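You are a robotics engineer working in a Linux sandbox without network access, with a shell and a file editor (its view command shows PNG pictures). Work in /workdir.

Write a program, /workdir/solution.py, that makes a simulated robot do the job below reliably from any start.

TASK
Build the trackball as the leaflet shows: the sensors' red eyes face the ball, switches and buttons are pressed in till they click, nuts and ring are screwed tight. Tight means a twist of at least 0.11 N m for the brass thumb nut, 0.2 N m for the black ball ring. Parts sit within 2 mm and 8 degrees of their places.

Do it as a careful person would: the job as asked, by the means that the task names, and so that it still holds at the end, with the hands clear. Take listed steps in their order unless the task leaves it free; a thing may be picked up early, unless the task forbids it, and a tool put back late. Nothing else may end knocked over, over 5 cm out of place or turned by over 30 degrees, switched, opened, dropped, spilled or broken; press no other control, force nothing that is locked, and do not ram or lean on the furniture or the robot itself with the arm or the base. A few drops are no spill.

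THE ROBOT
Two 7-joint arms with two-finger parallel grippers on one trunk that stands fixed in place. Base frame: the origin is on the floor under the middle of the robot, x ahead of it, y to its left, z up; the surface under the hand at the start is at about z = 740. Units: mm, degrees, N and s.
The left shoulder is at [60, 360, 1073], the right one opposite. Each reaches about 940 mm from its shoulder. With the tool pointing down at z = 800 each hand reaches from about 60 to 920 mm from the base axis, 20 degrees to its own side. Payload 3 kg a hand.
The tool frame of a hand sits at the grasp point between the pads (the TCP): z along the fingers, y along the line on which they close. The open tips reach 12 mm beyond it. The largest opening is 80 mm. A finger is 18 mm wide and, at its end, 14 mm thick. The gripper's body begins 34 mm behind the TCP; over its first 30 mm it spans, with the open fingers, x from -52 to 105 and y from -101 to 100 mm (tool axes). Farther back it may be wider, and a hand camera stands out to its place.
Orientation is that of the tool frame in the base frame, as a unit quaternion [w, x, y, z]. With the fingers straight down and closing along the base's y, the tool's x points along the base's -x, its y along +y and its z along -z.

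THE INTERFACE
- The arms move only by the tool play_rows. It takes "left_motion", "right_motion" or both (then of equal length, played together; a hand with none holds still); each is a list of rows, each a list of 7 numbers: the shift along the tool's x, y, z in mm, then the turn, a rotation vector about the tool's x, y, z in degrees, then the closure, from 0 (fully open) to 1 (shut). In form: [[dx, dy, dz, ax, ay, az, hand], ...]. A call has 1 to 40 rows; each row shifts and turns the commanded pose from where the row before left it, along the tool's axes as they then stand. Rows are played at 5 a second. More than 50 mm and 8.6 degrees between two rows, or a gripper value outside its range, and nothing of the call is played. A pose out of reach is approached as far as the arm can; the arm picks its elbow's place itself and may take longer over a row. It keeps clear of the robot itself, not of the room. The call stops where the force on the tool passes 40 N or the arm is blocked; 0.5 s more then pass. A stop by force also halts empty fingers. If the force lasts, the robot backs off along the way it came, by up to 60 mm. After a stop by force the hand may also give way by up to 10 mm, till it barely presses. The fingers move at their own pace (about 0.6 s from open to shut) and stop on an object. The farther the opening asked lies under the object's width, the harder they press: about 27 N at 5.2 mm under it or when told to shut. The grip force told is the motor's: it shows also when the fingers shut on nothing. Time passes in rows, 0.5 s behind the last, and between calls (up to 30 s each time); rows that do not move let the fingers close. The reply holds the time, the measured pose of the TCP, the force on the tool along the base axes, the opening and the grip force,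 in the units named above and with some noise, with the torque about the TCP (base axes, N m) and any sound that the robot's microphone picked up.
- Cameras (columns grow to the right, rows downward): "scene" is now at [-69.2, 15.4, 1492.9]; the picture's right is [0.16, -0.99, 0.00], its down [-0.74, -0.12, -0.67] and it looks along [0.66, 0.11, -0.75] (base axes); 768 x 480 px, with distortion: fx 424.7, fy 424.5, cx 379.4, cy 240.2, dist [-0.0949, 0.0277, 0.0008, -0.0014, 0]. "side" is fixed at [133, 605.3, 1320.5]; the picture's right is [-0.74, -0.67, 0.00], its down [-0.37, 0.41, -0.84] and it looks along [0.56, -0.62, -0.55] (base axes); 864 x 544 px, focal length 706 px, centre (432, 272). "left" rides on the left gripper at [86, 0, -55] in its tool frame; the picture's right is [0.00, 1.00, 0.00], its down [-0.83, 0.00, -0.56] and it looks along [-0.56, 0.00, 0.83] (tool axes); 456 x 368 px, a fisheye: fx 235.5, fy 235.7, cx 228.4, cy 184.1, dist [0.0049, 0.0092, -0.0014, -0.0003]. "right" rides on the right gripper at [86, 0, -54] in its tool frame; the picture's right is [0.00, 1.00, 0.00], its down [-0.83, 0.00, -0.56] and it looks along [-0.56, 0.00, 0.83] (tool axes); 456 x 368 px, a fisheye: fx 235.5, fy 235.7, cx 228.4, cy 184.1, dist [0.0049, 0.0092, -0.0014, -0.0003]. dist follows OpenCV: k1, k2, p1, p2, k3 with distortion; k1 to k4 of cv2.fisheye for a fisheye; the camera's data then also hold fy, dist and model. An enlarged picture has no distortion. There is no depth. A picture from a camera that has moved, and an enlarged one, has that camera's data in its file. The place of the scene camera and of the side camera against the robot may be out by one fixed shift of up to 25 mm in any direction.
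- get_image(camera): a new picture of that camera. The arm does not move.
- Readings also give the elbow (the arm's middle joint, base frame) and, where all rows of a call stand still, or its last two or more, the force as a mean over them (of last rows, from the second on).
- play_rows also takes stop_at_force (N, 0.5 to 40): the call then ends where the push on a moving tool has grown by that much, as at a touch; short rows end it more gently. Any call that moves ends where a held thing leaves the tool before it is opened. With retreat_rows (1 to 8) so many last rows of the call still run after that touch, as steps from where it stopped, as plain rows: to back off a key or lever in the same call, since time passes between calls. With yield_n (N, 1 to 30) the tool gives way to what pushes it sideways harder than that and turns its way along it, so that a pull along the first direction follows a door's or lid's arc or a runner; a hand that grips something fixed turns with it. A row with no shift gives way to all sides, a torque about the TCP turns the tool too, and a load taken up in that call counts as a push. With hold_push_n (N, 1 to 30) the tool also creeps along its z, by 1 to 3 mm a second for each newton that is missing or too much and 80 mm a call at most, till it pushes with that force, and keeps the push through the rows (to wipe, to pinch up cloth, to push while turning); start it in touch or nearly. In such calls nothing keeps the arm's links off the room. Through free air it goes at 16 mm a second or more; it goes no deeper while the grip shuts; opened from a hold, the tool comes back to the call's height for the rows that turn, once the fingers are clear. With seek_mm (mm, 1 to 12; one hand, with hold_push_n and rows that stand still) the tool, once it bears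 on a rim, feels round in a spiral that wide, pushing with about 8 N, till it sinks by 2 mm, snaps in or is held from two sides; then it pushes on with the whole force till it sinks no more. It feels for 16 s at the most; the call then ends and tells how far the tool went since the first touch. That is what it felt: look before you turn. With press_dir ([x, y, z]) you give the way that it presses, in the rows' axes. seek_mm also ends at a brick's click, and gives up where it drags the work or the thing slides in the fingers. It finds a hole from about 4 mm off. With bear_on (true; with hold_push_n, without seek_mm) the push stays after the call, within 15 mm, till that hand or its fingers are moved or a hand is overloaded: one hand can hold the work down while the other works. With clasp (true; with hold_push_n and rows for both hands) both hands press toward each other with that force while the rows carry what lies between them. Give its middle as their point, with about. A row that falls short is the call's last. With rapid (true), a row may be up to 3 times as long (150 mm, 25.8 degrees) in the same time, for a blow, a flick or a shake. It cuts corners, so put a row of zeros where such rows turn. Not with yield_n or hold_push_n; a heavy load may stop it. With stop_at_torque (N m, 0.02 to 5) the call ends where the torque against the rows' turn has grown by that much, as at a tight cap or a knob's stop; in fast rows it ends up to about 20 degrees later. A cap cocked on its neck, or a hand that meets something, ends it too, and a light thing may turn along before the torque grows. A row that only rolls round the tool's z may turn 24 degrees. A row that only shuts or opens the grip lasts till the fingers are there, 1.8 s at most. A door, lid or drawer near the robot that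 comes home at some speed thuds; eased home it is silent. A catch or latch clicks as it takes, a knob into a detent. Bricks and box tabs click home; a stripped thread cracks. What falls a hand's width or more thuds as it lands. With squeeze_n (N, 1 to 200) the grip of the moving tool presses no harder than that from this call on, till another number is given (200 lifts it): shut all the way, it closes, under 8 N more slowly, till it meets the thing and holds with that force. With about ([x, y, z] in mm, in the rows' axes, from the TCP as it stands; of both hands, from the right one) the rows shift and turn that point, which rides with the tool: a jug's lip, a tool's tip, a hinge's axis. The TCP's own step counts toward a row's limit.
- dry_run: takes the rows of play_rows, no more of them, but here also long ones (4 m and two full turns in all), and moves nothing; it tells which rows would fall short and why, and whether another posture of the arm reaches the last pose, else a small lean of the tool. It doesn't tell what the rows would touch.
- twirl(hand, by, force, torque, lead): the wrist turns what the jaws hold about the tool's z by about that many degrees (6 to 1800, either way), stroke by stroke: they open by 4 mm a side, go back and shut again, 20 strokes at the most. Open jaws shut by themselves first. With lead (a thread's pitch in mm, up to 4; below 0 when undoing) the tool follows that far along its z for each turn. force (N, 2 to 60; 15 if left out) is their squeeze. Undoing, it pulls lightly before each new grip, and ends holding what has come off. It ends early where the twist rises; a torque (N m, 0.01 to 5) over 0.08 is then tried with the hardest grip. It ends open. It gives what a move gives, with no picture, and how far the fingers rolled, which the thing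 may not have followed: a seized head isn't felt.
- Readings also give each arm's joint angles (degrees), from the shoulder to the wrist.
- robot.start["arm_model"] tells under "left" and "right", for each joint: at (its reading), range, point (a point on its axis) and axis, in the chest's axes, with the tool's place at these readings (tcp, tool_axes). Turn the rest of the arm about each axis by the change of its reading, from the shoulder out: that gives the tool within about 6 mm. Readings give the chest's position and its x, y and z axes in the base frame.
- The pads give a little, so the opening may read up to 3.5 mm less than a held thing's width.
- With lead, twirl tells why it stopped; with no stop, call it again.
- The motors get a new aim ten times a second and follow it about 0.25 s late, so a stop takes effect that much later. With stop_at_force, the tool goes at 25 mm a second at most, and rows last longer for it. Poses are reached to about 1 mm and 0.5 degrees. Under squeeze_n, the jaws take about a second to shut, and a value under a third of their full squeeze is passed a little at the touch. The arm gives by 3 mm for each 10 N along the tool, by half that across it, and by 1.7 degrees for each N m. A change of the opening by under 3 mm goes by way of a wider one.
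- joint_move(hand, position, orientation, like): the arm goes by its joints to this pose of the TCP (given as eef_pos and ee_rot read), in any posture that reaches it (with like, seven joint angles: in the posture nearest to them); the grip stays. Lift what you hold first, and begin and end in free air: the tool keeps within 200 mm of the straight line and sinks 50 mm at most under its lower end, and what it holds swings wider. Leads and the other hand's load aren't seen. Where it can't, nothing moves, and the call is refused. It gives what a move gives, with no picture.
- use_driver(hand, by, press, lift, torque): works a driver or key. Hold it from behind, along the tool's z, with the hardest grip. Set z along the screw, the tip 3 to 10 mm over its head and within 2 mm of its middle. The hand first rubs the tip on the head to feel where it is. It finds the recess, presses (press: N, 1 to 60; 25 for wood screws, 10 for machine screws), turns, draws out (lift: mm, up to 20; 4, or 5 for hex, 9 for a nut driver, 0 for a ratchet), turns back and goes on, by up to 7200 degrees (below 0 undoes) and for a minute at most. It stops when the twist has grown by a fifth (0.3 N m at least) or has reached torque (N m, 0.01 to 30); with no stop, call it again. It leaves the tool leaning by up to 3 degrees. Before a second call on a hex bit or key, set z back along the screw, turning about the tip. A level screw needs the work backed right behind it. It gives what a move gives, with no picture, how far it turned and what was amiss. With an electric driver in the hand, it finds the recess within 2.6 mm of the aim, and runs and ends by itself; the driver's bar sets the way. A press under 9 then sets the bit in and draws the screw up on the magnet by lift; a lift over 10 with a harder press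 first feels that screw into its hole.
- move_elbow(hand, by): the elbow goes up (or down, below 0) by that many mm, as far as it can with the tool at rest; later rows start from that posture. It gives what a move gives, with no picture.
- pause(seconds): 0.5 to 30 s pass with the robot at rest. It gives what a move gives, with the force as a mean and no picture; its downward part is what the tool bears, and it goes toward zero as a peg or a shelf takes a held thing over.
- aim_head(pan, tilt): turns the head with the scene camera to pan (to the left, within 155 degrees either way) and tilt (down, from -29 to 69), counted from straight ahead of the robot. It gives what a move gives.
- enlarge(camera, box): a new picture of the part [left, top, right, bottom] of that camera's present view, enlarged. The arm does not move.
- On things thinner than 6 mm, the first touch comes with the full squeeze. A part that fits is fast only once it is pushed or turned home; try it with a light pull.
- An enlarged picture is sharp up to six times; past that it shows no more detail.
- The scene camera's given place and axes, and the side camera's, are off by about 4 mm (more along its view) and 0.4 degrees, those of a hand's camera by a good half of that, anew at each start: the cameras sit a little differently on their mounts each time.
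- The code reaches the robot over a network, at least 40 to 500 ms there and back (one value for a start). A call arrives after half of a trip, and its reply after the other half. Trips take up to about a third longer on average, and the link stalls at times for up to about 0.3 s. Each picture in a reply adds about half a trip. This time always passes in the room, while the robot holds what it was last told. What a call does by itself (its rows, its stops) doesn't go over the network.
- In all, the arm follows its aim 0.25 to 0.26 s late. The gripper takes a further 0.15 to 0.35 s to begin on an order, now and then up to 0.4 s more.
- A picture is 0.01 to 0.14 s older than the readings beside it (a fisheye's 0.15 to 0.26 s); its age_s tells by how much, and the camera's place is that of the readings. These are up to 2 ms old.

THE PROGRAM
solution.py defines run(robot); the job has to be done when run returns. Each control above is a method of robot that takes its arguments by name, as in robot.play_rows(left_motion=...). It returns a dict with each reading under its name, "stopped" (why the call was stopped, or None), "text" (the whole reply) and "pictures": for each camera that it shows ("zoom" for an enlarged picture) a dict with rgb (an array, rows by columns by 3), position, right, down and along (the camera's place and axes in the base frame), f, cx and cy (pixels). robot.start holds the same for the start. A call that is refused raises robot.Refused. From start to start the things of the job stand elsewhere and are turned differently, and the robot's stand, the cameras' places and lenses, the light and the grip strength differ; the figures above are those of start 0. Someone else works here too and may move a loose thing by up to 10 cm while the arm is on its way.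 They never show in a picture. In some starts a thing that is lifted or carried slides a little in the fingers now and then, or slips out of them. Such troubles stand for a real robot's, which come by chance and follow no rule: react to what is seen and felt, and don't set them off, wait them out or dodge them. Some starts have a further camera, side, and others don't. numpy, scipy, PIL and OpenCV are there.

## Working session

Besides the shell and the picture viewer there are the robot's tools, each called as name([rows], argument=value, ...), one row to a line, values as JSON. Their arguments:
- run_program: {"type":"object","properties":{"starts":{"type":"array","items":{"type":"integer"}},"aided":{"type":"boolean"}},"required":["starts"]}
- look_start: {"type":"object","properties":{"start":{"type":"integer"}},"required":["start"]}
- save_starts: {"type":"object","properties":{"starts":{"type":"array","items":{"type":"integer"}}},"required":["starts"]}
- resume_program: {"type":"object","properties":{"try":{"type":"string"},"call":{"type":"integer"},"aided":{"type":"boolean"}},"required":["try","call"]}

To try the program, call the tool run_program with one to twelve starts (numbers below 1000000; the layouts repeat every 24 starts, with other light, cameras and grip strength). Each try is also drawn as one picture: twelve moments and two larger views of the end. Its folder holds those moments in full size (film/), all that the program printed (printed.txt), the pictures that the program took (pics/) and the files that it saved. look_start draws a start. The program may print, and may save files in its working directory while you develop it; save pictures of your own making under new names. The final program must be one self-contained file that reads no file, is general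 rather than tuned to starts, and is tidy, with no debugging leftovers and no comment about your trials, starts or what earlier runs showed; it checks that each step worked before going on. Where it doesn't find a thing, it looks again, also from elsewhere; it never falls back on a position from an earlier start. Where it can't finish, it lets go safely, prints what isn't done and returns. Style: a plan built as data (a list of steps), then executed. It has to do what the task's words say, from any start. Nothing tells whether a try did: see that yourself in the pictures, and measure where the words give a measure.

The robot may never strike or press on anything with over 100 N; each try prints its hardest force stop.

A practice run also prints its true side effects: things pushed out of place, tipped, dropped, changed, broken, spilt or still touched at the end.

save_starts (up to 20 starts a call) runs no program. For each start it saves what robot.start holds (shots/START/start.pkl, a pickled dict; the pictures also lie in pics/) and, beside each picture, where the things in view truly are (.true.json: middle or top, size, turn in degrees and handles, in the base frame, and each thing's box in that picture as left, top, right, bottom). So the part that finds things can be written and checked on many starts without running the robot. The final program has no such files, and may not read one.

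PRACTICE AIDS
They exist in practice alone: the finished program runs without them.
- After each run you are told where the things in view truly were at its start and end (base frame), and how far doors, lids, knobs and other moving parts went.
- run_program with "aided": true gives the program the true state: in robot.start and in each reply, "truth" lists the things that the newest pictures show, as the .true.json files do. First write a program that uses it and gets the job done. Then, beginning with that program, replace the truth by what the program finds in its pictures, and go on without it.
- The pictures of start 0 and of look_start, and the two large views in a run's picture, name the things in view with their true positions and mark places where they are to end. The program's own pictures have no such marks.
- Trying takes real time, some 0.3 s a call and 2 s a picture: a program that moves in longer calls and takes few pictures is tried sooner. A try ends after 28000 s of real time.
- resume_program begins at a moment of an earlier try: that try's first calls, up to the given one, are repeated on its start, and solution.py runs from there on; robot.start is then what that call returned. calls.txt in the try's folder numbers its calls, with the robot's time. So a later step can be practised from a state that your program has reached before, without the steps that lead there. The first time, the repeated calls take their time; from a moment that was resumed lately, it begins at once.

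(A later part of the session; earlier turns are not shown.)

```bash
        poses[:, 2, 3] += step.short
        fingers = finger_points(round(width + step.slack), round(width))
        usable = (hand.reaches(poses) & (tool_tilt(poses) < 20) & (relief.room(poses, BODY_POINTS, 5) > 3)
                  & (relief.room(poses, fingers, 0) > -1.5))
        cost = sum(-relief.room(poses, fingers, margin).clip(max=1) for margin in (0, 2, 4))
        cost += 0.01 * abs(hand.winding(poses) - (hand.WINDING if step.thread else hand.winding(hand.aim)))
        return poses[usable][cost[usable].argmin()] if usable.any() else None

    def grasps(self, thing, step=None):
        """The ways to pick a thing up, the best first: to fit it at once, else to set it down better than it lies."""
        relief, found = self.bench.relief(thing), []
        for grip in thing.kind.grips:
            for flip in spins(180):
                straight = inv(grip.pose @ flip @ shift(z=-grip.depth))
                direct = [hand for hand in self.hands
                          if step and grip.fitting and self.seating(hand, step, straight, grip.width) is not None]
                for lean in range(-grip.lean, grip.lean + 1, 6):
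                    found += self.leaning_grasps(thing, relief, grip, flip, lean, [] if lean else direct)
        return sorted(found, key=lambda grasp: grasp.cost)

    def leaning_grasps(self, thing, relief, grip, flip, lean, direct):
        """For each hand the best grasp with this grip and lean, if there is one."""
        kind, depth = thing.kind, 3 if lean else grip.depth
        grips = thing.pose @ np.array(spins(15) if kind.is_round else kind.same) @ grip.pose @ flip @ turn(Y, lean)
        grips = grips[(tool_tilt(grips) < 53) & (abs(grips[:, 2, 1]) < (0.3 if lean else 0.6))]
        if not len(grips):
            return
        poses = grips @ shift(z=-depth)
        body = relief.room(poses, BODY_POINTS, 4) - 3.5
        cost = grip.cost + 0.3 * tool_tilt(poses) - 0.3 * (relief.room(poses, BODY_POINTS, 14) - 8).clip(-40, 0)
        options = []
        for slack, charge in ((16, 0), (10, 5), (6, 15)):
            opening = min(round(grip.width + slack), 80)
            fingers = finger_points(opening, round(grip.width) - 1)
            rise = -np.minimum(body, relief.room(poses, fingers, 1) - 0.9).clip(max=0)
            tight = sum(6 * (relief.room(poses, fingers, margin) + rise < 0) for margin in (2, 4, 6))
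            options += [(total, shift(z=up) @ pose, up, opening)
                        for total, pose, up in zip(cost + charge + tight + 2 * rise, poses, rise) if up < 10]
        for hand in self.hands:
            for total, pose, up, opening in sorted(options, key=lambda option: option[0] + self.effort(hand, option[1])):
                x, _, z = (0, 0, depth) - up * pose[2, :3]
                if hand.reaches(pose) and abs(x) < 7.2 and z < 9.6 and abs(x) + z < 15.5:
                    fits = hand in direct and up < 1.2
                    detour = 0 if fits else self.detour(thing, inv(pose) @ thing.pose, grip.width)
                    yield Grasp(hand, pose, grip.width, opening, fits, total + self.effort(hand, pose) + detour)
                    break

    @staticmethod
    def effort(hand, pose):
        return 0.02 * abs(hand.winding(pose) - hand.winding(hand.aim)) + 0.01 * norm((pose - hand.aim)[:3, 3])

    def detour(self, thing, hold, width):
        """What it costs to set a thing down on the way, by how far from upright it is left."""
        rest = self.rest(thing.kind, hold, width)
        if rest is None:
            return 1000
        tilt = thing.kind.tilt(rest @ hold)
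        return 100 + 0.3 * tool_tilt(rest) + (3 * tilt if tilt < 20 else 100 + tilt)

    @staticmethod
    def rest(kind, hold, width):
        """The tool pose that sets a held part down on the origin, as upright as the hand's bulk allows, or None."""
        fingers = gripper(width + 12).points
        for up in kind.rests:
            if kind.is_round and up is Y:
                up = unit(-hold[2, :3] * (1, 1, 0) + 1e-6 * Y)
            pointing = (DOWN @ hold)[:3, :3] @ up
            for left in (0, 4, 8, 12):
                pose = turn(unit(np.cross(pointing, Z)), max(angle(pointing, Z) - left, 0)) @ DOWN
                pose = shift(*-(pose @ hold)[:2, 3], -moved(pose @ hold, kind.shape.points)[:, 2].min()) @ pose
                if (tool_tilt(pose) < 53 and moved(pose, fingers)[:, 2].min() > 0.6
                        and moved(pose, HAND_BODY.points)[:, 2].min() > 3.5):
                    return pose
        return None

    def places(self, hand):
        """Tool poses that set the load down on a free, flat spot that both hands reach, the best first."""
        kind, relief = hand.load.kind, self.bench.relief()
        rest = self.rest(kind, hand.hold, hand.width)
        if rest is None:
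            return []
        spots = moved(self.bench.board, grid((-150, -118, 0), (175, 250, 0), 25))
        spots[:, 2] = relief.under(spots)
        for other in self.hands:
            spots = spots[(norm((spots - other.shoulder)[:, :2], axis=1) < 775) & (abs(spots[:, 1]) < 190)]
        crowding = sum((relief.under(spots, int(kind.radius + margin)) - spots[:, 2]).clip(0, 25) for margin in (20, 45))
        charge = crowding + 0.04 * norm(spots - hand.aim[:3, 3], axis=1)
        best = [i for i in np.argsort(charge) if spots[i, 2] < TABLE_HEIGHT + MAT_THICKNESS + 1][:20]
        poses = np.array([shift(*spots[i]) @ spin @ rest for i in best for spin in spins(15)])
        cost = np.repeat(charge[best], 24) + [self.effort(hand, pose) for pose in poses]
        outward = np.sum((poses[:, :2, 3] - hand.shoulder[:2]) * poses[:, :2, 2], 1) / 25
        cost += outward.clip(0) - 0.3 * (relief.room(poses, BODY_POINTS, 14) - 3).clip(-40, 0)
        footprint, ground = moved(poses @ hand.hold, kind.shape.points), np.repeat(spots[best, 2], 24)[:, None]
        flat = (relief.under(footprint, 6) < ground + 0.5).all(1) & (relief.under(footprint) > ground - 0.5).all(1)
        usable = (flat & hand.reaches(poses) & (relief.room(poses, BODY_POINTS, 6) > 3)
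                  & (relief.room(poses, finger_points(round(hand.width + 12)), 4) > 0))
        return list(poses[usable][np.argsort(cost[usable])])
E
cat > src/g_assembler.py <<'E'


# ---------------------------------------------------------------- doing the steps

@dataclass(frozen=True)
class Thread:
    run: float        # degrees from the first bite to the seat
    rate: float       # degrees a row while running down
    squeeze: float
    snug: float       # the twist that marks the seat
    tight: float      # the twist that has to be felt at the end
    beyond: float     # degrees tried after that
    push: float
    lift: float       # how high the fingers rise to go back


@dataclass(frozen=True, eq=False)
class Step:
    name: str
    action: str
    kind: Kind = None
    seat: np.ndarray = None    # the part's pose on the chassis
    entry: float = 0           # how far above that it can first touch
    short: float = 0           # how far above that it is let go, or begins to be screwed
    slack: float = 6           # how much the fingers open to let go
    clicks: bool = False
    thread: Thread = None


class Assembler:
    STANCES = [(640, 230, 1100), (540, 170, 1060), (660, 330, 1040)]
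    TRIES = 6

    def __init__(self, robot):
        self.hands = [Hand(robot, side) for side in ("left", "right")]
        self.bench = Bench()
        self.planner = Planner(self.bench, self.hands)
        self.done, self.setbacks = set(), Counter()

    def carry_out(self, plan):
        """Does the first step that isn't done till none is left or one keeps failing. Returns those not done."""
        unsettled = False
        while True:
            step = next((step for step in plan if step not in self.done), None)
            if step is None or self.setbacks[step] >= self.TRIES:
                break
            try:
                if unsettled:
                    self.recover(step)
                    unsettled = False
                getattr(self, step.action)(step)
                self.done.add(step)
            except Setback as setback:
                print(f"{step.name}: {setback}")
                self.setbacks[step] += 1
                unsettled = True
        self.withdraw()
        return [step for step in plan if step not in self.done]

    def recover(self, step):
        for hand in self.hands:
            self.free(hand)
        if self.bench.chassis is not None:
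            self.survey(step)

    def free(self, hand):
        """Empties a hand, setting down what it carries, and takes it off the work."""
        if hand.load and hand.width > 3:
            hand.lift(30)
            self.put_down(hand)
        elif hand.aim[2, 3] < self.bench.PLATE + 80:
            hand.let_go(4 * (hand.opening == 0))
            hand.lift(50)
        hand.load = None

    def withdraw(self):
        for hand in self.hands:
            try:
                self.free(hand)
                self.park(hand)
            except Setback as setback:
                print(f"clearing the {hand.side} hand: {setback}")

    # Getting about and looking

    def park(self, hand):
        place = shift(420, 420 * hand.sign, 960) @ DOWN
        if norm((hand.aim - place)[:3, 3]) > 10:
            hand.go(*self.planner.route(hand, place))

    def travel(self, hand, goal):
        for other in self.hands:
            if other is not hand:
                self.park(other)
        hand.go(*self.planner.route(hand, goal), rest=2)

    def survey(self, step):
        """Looks over the whole table with both hands, from another stance each time that a step is tried."""
        x, y, z = self.STANCES[max(self.setbacks[step] - 1, 0) % len(self.STANCES)]
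        for hand in sorted(self.hands, key=lambda hand: hand.aim[1, 3] * hand.sign):
            hand.opening = 70
            hand.go(*self.planner.route(hand, shift(x, y * hand.sign, z) @ turn(Y, 12) @ DOWN), rest=2)
        mosaics = []
        for hand in self.hands:
            if not hand.calibrated:
                hand.calibrate()
            if not hand.calibrated:
                raise Setback(f"the {hand.side} camera does not see its fingers clearly")
            camera = (hand.pose @ hand.mount)[:3, 3]
            drop = camera[2] - TABLE_HEIGHT
            sights = [drop * np.array([ahead, aside, -1]) for ahead in (-0.15, 0.55) for aside in (0.37, -0.37)]
            mosaics.append(mosaic([hand.look(camera + sight, 0.46 * norm(sight)) for sight in sights]))
        if not self.bench.take_stock(mosaics):
            raise Setback("the board and the chassis are not both to be seen")

    def nearest_hand(self, point):
        """The hand on that side; in the middle, the one that is at work."""
        return min(self.hands, key=lambda hand: max(norm((point - hand.shoulder)[:2]), 740)
                   + 0.05 * norm(point - hand.aim[:3, 3]))

    def views(self, point, radius, subject):
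        """Yields ever more close views of a point, each from another side."""
        hand, views = self.nearest_hand(point), []
        back = heading(hand.shoulder - point)
        first = 1 if hand.winding(hand.aim) > 45 * hand.sign else -1
        hand.opening = 60
        for side in (55 * first, -55 * first, -140 * first * (first == hand.sign)):
            self.travel(hand, self.planner.viewpoint(hand, point, max(85, 1.3 * radius), back + side, subject))
            views.append(hand.look(point, radius))
            yield views

    def locate(self, thing):
        """Measures a loose thing from near by. Tells whether it is there."""
        bench, kind = self.bench, thing.kind
        for views in self.views(thing.place, kind.radius + 22, thing):
            if len(views) > 1:
                fit = recognise(views, kind, thing.place, 13, bench.scenery(thing))
                if fit.quality > (0.78 if len(views) == 2 else 0.62):
                    thing.pose, thing.measured = kind.squared(fit.pose), True
                    bench.adjust_board(views, thing)
                    return True
                if fit.quality < 0.35:
                    break
        bench.doubted.append((kind, thing.place))
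        bench.loose.remove(thing)
        return False

    def sight_chassis(self, views, rough, scenery=(), without=None):
        """Measures where the chassis is now; it slides at a light touch."""
        doubt, reaches = ((4, 4, 0.5, 0.2, 0.2, 3), (6, 4, 2, 1, 0.6, 0.6)) if rough else (
            (0.8, 0.8, 0.5, 0.15, 0.15, 0.5), (1.5, 1, 0.6, 0.6))
        fit = refine(views, self.bench.assembly(without), self.bench.level_chassis(), doubt, reaches, scenery)
        if fit.quality > 0.45:
            self.bench.chassis = fit.pose
        elif rough:
            raise Setback("the chassis is not where it was")

    def sight_load(self, hand, view, scenery=()):
        """Measures how the load sits in the fingers, where it may have slid or swung. Tells whether it was seen."""
        if hand.width < 3:
            raise Setback(f"the {hand.load.kind.name} is no longer in the fingers")
        tool, fits = hand.pose, []
        for slide, swung in ((0, 0), (4, 0), (0, 15), (0, -15), (4, 15), (4, -15), (8, 0), (0, 30), (0, -30)):
            pose = shift(z=-slide) @ tool @ about(6 * Z, turn(Y, swung)) @ hand.hold
            fits.append(refine([view], hand.load.kind.shape, pose, (1.5, 0.4, 1, 1, 5, 1.5), (3, 2, 1, 0.6, 0.6),
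                               scenery, tool[:3, :3], spacing=5))
            if fits[-1].quality > 0.75:
                break
        best = max(fits, key=lambda fit: fit.quality)
        if best.quality > 0.5:
            hand.hold = inv(tool) @ best.pose
        return best.quality > 0.5

    # Handling loose parts

    def find(self, step):
        """A loose part for a step, measured. One that lies on the chassis comes first."""
        seat = (self.bench.chassis @ step.seat)[:3, 3]
        things = [thing for thing in self.bench.loose if thing.kind is step.kind]
        if not things:
            raise Setback(f"no loose {step.kind.name} is to be seen")
        thing = min(things, key=lambda thing: norm(thing.place - seat) + 300 * (thing.score < 0.55)
                    - 500 * self.bench.on_chassis(thing.place))
        if not self.locate(thing):
            raise Setback(f"a close look shows no {step.kind.name} at {thing.place.round()}")
        return thing

    def choose_grasp(self, thing, step=None):
        """The best way to pick a thing up, or None. Its neighbours are measured first if they are in the way."""
        grasps = self.planner.grasps(thing, step)
        if not grasps or grasps[0].cost > 25:
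            unsure = [other for other in self.bench.neighbours(thing) if not other.measured]
            for other in unsure:
                self.locate(other)
            grasps = self.planner.grasps(thing, step) if unsure else grasps
        for grasp in grasps[:25]:
            if grasp.cost < 1000 and (tool_tilt(grasp.pose) < 25 or grasp.hand.can_get_to(
                    self.planner.route(grasp.hand, grasp.pose))):
                return grasp
        return None

    def pick(self, thing, grasp):
        """Takes a thing in the fingers. Tells whether it can be seen there."""
        hand, kind = grasp.hand, thing.kind
        hand.opening = grasp.opening
        self.travel(hand, shift(z=32) @ grasp.pose)
        fit = refine([hand.look(thing.place, kind.radius + 15)], kind.shape, thing.pose, (1.5, 1.5, 0.2, 0.5, 0.5, 2),
                     (3, 2, 1, 0.6), self.bench.scenery(thing))
        if fit.quality < 0.45 or norm(fit.pose[:3, 3] - thing.place) > 3:
            raise Setback(f"the {kind.name} is no longer where it was")
        goal = shift(*fit.pose[:3, 3] - thing.place) @ grasp.pose
        hand.go(shift(z=18) @ goal)
        hand.move(goal, step=4, stop_at_force=6)
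        if hand.pose[2, 3] > goal[2, 3] + 3:
            raise Setback(f"the hand met something {hand.pose[2, 3] - goal[2, 3]:.0f} mm above the {kind.name}")
        hand.set_fingers(0)
        if hand.width < 3 or (grasp.direct and abs(hand.width + 1 - grasp.width) > 3):
            raise Setback(f"the fingers shut to {hand.width:.1f} mm on the {kind.name}")
        self.bench.loose.remove(thing)
        hand.load, hand.hold = thing, inv(hand.pose) @ fit.pose
        hand.hold[1, 3] = (inv(grasp.pose) @ thing.pose)[1, 3]
        hand.lift(35, rest=2)
        return self.sight_load(hand, hand.look((hand.pose @ hand.hold)[:3, 3], kind.radius + 15))

    def put_down(self, hand):
        thing = hand.load
        place = next((pose for pose in self.planner.places(hand)[:25]
                      if tool_tilt(pose) < 25 or hand.can_get_to(self.planner.route(hand, pose))), None)
        place = thing.pose @ inv(hand.hold) if place is None else place
        self.travel(hand, shift(z=14) @ place)
        hand.move(shift(z=-2) @ place, step=2, stop_at_force=4)
        thing.pose, thing.measured = hand.pose @ hand.hold, False
        self.bench.loose.append(thing)
        hand.let_go(12)
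        hand.lift(45)

    def fetch(self, step):
        """Returns a hand that holds the step's part fit to go in, or None if the part lies in its seat already.

        A part that lies badly is turned by setting it down and taking it again; one that is hemmed in is freed first.
        """
        for _ in range(6):
            thing = self.find(step)
            if self.bench.fits(step, thing.pose):
                self.bench.loose.remove(thing)
                return None
            grasp = self.choose_grasp(thing, step)
            for neighbour in self.bench.neighbours(thing):
                if grasp is None:
                    thing, grasp = neighbour, self.choose_grasp(neighbour)
            if grasp is None:
                raise Setback(f"there is no room to grip the {step.kind.name}")
            hand = grasp.hand
            if self.pick(thing, grasp) and grasp.direct and self.planner.seating(
                    hand, step, hand.hold, hand.width) is not None:
                return hand
            self.put_down(hand)
        raise Setback(f"the {step.kind.name} can't be brought into a grip that fits")

    # Fitting

    def fit(self, step):
        """Brings a part to its seat, makes it fast and looks that it sits well."""
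        hand = None
        if step not in self.bench.seated:
            hand = self.fetch(step)
            if hand:
                self.insert(hand, step)
            self.bench.seated[step] = step.seat
        if step.thread:
            hand = self.screw(hand or self.come_over(step), step)
        if hand:
            hand.let_go(step.slack)
            hand.lift(50, rest=2)
        if step.clicks and not (hand and hand.clicked):
            hand = self.press(hand or self.come_over(step), step)
        self.confirm(step, hand)

    def tool_at_seat(self, hand, step):
        part = step.kind.nearest(self.bench.chassis @ step.seat, hand.pose @ hand.hold)
        return part @ inv(hand.hold)

    def line_up(self, hand, step, rough):
        """Sees the held part and the chassis in one picture. Returns the tool pose that puts the part in its seat."""
        part = hand.pose @ hand.hold
        view = hand.look((part[:3, 3] + (self.bench.chassis @ step.seat)[:3, 3]) / 2, 75 if rough else step.kind.radius + 40)
        seen = self.sight_load(hand, view, [self.bench.assembly().at(self.bench.chassis)])
        if not seen and rough:
            raise Setback(f"the {step.kind.name} has shifted in the fingers")
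        self.sight_chassis([view], rough, [step.kind.shape.at(hand.pose @ hand.hold)])
        goal = self.tool_at_seat(hand, step)
        if tool_tilt(goal) > 22:
            raise Setback(f"the {step.kind.name} has swung in the fingers")
        return goal

    def insert(self, hand, step):
        self.travel(hand, shift(z=step.entry + 30) @ self.planner.seating(hand, step, hand.hold, hand.width))
        goal, hand.clicked = self.line_up(hand, step, rough=True), False
        hand.go(shift(z=hand.aim[2, 3] - goal[2, 3]) @ goal)
        for _ in range(3):
            hand.move(shift(z=step.entry + 3) @ goal, step=5, rest=2, stop_at_force=6)
            goal = self.line_up(hand, step, rough=False)
            for _ in range(3):
                if norm((hand.pose - goal)[:2, 3]) > 0.35:
                    hand.aim = hand.pose
                    hand.move(shift(z=max(hand.pose[2, 3] - goal[2, 3], step.entry + 2)) @ goal, rest=1)
            gap = lambda: hand.pose[2, 3] - goal[2, 3] - step.short
            hand.move(shift(z=-gap() - 1.5) @ hand.aim, step=2, stop_at_force=5)
            if gap() > 2:
                hand.move(hand.aim, rest=4, hold_push_n=8, seek_mm=3)
            if hand.width < 3:
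                raise Setback(f"the {step.kind.name} is no longer in the fingers")
            if gap() <= 2:
                break
            print(f"{step.name}: it stopped {gap():.1f} mm short of its seat")
        else:
            raise Setback(f"the {step.kind.name} does not go in")
        if step.clicks and not hand.clicked:
            hand.move(shift(z=-7) @ hand.aim, step=1.5, stop_at_force=12)
        hand.load = hand.hold = None

    def come_over(self, step):
        """Brings an empty hand over a part that is in its seat."""
        grip = step.kind.grips[0]
        hold, point = inv(grip.pose @ shift(z=-grip.depth)), (self.bench.chassis @ step.seat)[:3, 3]
        hand = self.nearest_hand(point)
        pose = self.planner.seating(hand, step, hold, grip.width)
        if pose is None:
            raise Setback(f"the {step.kind.name} can't be reached in its seat")
        hand.opening = grip.width + step.slack
        self.travel(hand, shift(z=50) @ pose)
        self.sight_chassis([hand.look(point, 75)], rough=True)
        return hand

    def press(self, hand, step):
        """Presses a part in with the tips of the shut fingers till it clicks, or shows that it is home."""
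        top = (self.bench.chassis @ step.seat)[:3, 3] + (step.kind.shape.points[:, 2].max() + 12) * Z
        touching = shift(*top) @ turn(Z, tool_yaw(hand.aim)) @ DOWN
        hand.set_fingers(0)
        hand.go(shift(z=12) @ touching)
        for force in (10, 22):
            if not hand.clicked:
                hand.move(shift(z=-10) @ touching, step=2, stop_at_force=force)
        gap = hand.pose[2, 3] - top[2]
        hand.lift(50, rest=2)
        if not hand.clicked and gap > 0.8:
            del self.bench.seated[step]
            raise Setback(f"no click, and the {step.kind.name} stands {gap:.1f} mm high")
        return hand

    def take_hold(self, hand, step):
        """Opens the fingers and winds the wrist back for a new stroke on a part that is on its thread."""
        grip = step.kind.grips[0]
        place = (self.bench.chassis @ step.seat @ grip.pose @ shift(z=-grip.depth))[:3, 3]
        yaws = hand.middle_yaw(shift(*place)) + np.arange(hand.WINDING, 0, -5)
        poses = np.array([shift(*place) @ turn(Z, yaw) @ DOWN for yaw in yaws])
        room = self.bench.relief(step).room(poses, finger_points(round(grip.width + step.slack)), 2)
        goal = poses[np.argmax(room.clip(max=0))]
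        hand.set_fingers(grip.width + step.slack)
        if step.thread.lift:
            hand.lift(step.thread.lift)
        hand.roll(hand.winding(hand.aim) - hand.winding(goal))
        if hand.move(raised(goal, hand.aim[2, 3]), goal, step=8, stop_at_force=8) and hand.pose[2, 3] > place[2] + 2:
            raise Setback(f"the fingers met something above the {step.kind.name}")

    def turn_till(self, hand, step, torque, most, rate, squeeze, push):
        """Turns a part stroke by stroke till the twist reaches a torque. Returns the degrees turned, or None."""
        turned = 0
        while turned < most:
            if hand.opening > 0 or hand.winding(hand.aim) < 30 - hand.WINDING:
                self.take_hold(hand, step)
            hand.set_fingers(0, squeeze)
            if abs(hand.width + 1 - step.kind.grips[0].width) > 3:
                del self.bench.seated[step]
                raise Setback(f"the fingers shut to {hand.width:.1f} mm on the {step.kind.name}")
            before = hand.winding(hand.pose)
            stop = hand.roll(min(before + hand.WINDING, most - turned + 1), rate, stop_at_torque=torque, hold_push_n=push)
            turned += before - hand.winding(hand.pose)
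            if stop and "torque" in stop:
                return turned
            if stop:
                raise Setback(f"the turning was stopped: {stop}")
        return None

    def screw(self, hand, step):
        thread = step.thread
        if self.turn_till(hand, step, thread.snug, thread.run + 900, thread.rate, thread.squeeze, 4) is None:
            raise Setback(f"the {step.kind.name} turns freely without coming to a seat")
        self.take_hold(hand, step)
        if self.turn_till(hand, step, thread.tight, 200, 3, 200, thread.push) is None:
            raise Setback(f"the twist on the {step.kind.name} does not reach {thread.tight} N m")
        if thread.beyond:
            hand.roll(thread.beyond, 3, stop_at_torque=thread.tight, hold_push_n=thread.push)
        return hand

    def sits_well(self, step, views):
        bench = self.bench
        fit = refine(views, step.kind.shape, bench.chassis @ step.seat, (1.5, 1.5, 1.5, 3, 3, 3), (3, 2, 1, 0.6, 0.6),
                     [bench.assembly(step).at(bench.chassis)], spacing=5)
        return fit.quality > 0.55 and bench.fits(step, fit.pose)

    def confirm(self, step, hand):
        """Looks at a fitted part from where the hand is and, in doubt, from other sides."""
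        point, radius = (self.bench.chassis @ step.seat)[:3, 3], step.kind.radius + 40
        looks = self.views(point, radius, step)
        for views in chain([[hand.look(point, radius)]] if hand else [], looks):
            self.sight_chassis(views, rough=True)
            if self.sits_well(step, views):
                return
        del self.bench.seated[step]
        raise Setback(f"the {step.kind.name} does not sit in its place")

    def inspect(self, _):
        """Looks over the parts that are in view and takes up again the steps whose part is out of place."""
        covered = any(step.kind is COVER for step in self.bench.seated)
        doubtful = [step for step in self.bench.seated if not covered or step.seat[2, 3] > 20]
        for views in self.views(self.bench.chassis[:3, 3] + 15 * Z, 90, None):
            self.sight_chassis(views[-1:], rough=True)
            doubtful = [step for step in doubtful if not self.sits_well(step, views[-1:])]
            if not doubtful:
                return
        for step in doubtful:
            self.done.remove(step)
            self.confirm(step, None)
            self.done.add(step)
E
cat > src/h_plan.py <<'E'


# ---------------------------------------------------------------- the plan

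NUT_THREAD = Thread(run=2160, rate=22.5, squeeze=15, snug=0.06, tight=0.13, beyond=30, push=5, lift=0)
RING_THREAD = Thread(run=520, rate=15, squeeze=200, snug=0.1, tight=0.42, beyond=0, push=12, lift=20)

PLAN = [
    Step("find the chassis and the parts", "survey"),
    *(Step(f"roller {n}", "fit", ROLLER, round_ball(bearing, 20.5) @ shift(z=9.6) @ ON_ITS_SIDE, entry=8.8)
      for n, bearing in enumerate((0, 120, 240), 1)),
    *(Step(f"sensor {n}", "fit", SENSOR, round_ball(bearing, 36.9) @ shift(z=10.1) @ turn(Z, -90), entry=8.8)
      for n, bearing in enumerate((60, -60), 1)),
    Step("scroll wheel", "fit", WHEEL, shift(-34, 0, 16.6) @ ON_ITS_SIDE, entry=17.6, slack=8),
    *(Step(f"switch {n}", "fit", SWITCH, shift(*place, 8.4) @ turn(Z, 90), entry=5.8, short=1, clicks=True)
      for n, place in enumerate(SOCKETS, 1)),
    Step("look over the inside", "inspect"),
    Step("cover", "fit", COVER, shift(z=25.6), entry=9.5, slack=12),
    *(Step(f"thumb nut {n}", "fit", NUT, shift(*place, 34.5), entry=7.3, short=4.3, slack=8, thread=NUT_THREAD)
      for n, place in enumerate(STUDS, 1)),
    Step("ball", "fit", BALL, shift(26, 0, 27), entry=12, short=9.5, slack=9),
    Step("ball ring", "fit", RING, shift(26, 0, 30.5), entry=5, short=1.8, slack=5, thread=RING_THREAD),
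    *(Step(f"button {n}", "fit", BUTTON, shift(*place, 27.3), entry=7, short=1.2, slack=8, clicks=True)
      for n, place in enumerate(SOCKETS, 1)),
    Step("look over the trackball", "inspect"),
]


def run(robot):
    left = Assembler(robot).carry_out(PLAN)
    print("Not done: " + ", ".join(step.name for step in left) if left else "The trackball is built.")
E
python - <<'E'
p='/workdir/dev/src/e_bench.py'; s=open(p).read()
s=s.replace('''    def missing(self, kind):''','''    def scenery(self, thing):
        """What is known well enough to count as hiding parts of a thing."""
        return [HOLDERS.plus([RIMS]).at(self.board), self.assembly().at(self.chassis),
                *(other.shape() for other in self.neighbours(thing) if other.measured)]

    def neighbours(self, thing):
        gap = lambda other: norm(other.place - thing.place) - other.kind.radius - thing.kind.radius
        return sorted((other for other in self.loose if other is not thing and gap(other) < 25), key=gap)

    def on_chassis(self, point):
        return all(abs(inv(self.chassis) @ (*point, 1))[:2] < (79, 51))

    def fits(self, step, pose):
        """Whether a part in this pose sits in a step's seat."""
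        off = inv(step.kind.nearest(self.chassis @ step.seat, pose)) @ pose
        return norm(off[:3, 3]) < 1.9 and norm(rotation_vector(off)) < 6.5

    def missing(self, kind):''')
s=s.replace('''    def find_chassis(self, views):''','''    def adjust_board(self, views, thing):
        """Corrects the board's place where close views show its holders."""
        fit = refine(views, HOLDERS, self.board, (1.5, 1.5, 0.01, 0.01, 0.01, 0.05), (3, 2, 1, 0.6), [thing.shape()])
        if fit.quality > 0.55 and fit.matched > 60:
            self.board = fit.pose

    def find_chassis(self, views):''')
open(p,'w').write(s)
p='/workdir/dev/src/a_geom.py'; s=open(p).read()
s=s.replace('from functools import lru_cache\n','from functools import lru_cache\nfrom itertools import chain\n')
open(p,'w').write(s)
E
./mkp.sh; wc -l prog.py; python -c "import prog"; grep -n "B+\|polar\|insert" e5.py e6.py
```

```text
1587 prog.py
e5.py:6:        T = B+polar(20.5, ang)+[0, 0, 10.5]
e5.py:7:        x.insert(h, T, yaw, 7, f'roller{i}'); x.leave(h, 15, T, f'roller{i}')
e5.py:11:    T = B+polar(36.9, -60)+[0, 0, 10.3]
e5.py:12:    x.insert(h, T, 120, 9, 'sensor0'); x.leave(h, 23, T, 'sensor0')
e5.py:14:    T = B+polar(36.9, 60)+[0, 0, 10.3]
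e5.py:15:    x.insert(h, T, 150, 15, 'sensor1'); x.leave(h, 13, T, 'sensor1')
e5.py:18:    T = B+[-34, 0, 16]
e5.py:19:    x.insert(h, T, 0, 18, 'wheel'); x.leave(h, 15, T, 'wheel')
e5.py:22:        T = B+[-34, v, 8.5]
e5.py:23:        x.insert(h, T, -90, 11, f'switch{i}')
e6.py:5:    T = B+polar(36.9, -60)+[0, 0, 10.3]
e6.py:6:    x.insert(h, T, 120, 15, 'sensor0'); x.leave(h, 23, T, 'sensor0')
e6.py:8:    T = B+polar(36.9, 60)+[0, 0, 10.3]
e6.py:9:    x.insert(h, T, 150, 16, 'sensor1'); x.leave(h, 13, T, 'sensor1')
e6.py:12:    T = B+[-34, 0, 16]
e6.py:13:    x.insert(h, T, 0, 18, 'wheel'); x.leave(h, 15, T, 'wheel')
e6.py:16:        T = B+[-34, v, 8.5]
e6.py:17:        x.insert(h, T, -90, 11, f'switch{i}', force=15, over=4)
e6.py:24:    x.insert(h, B+G, 0, 0, 'cover', hover=20); x.img(h, 'coverin'); x.leave(h, 40, B, 'cover')
```

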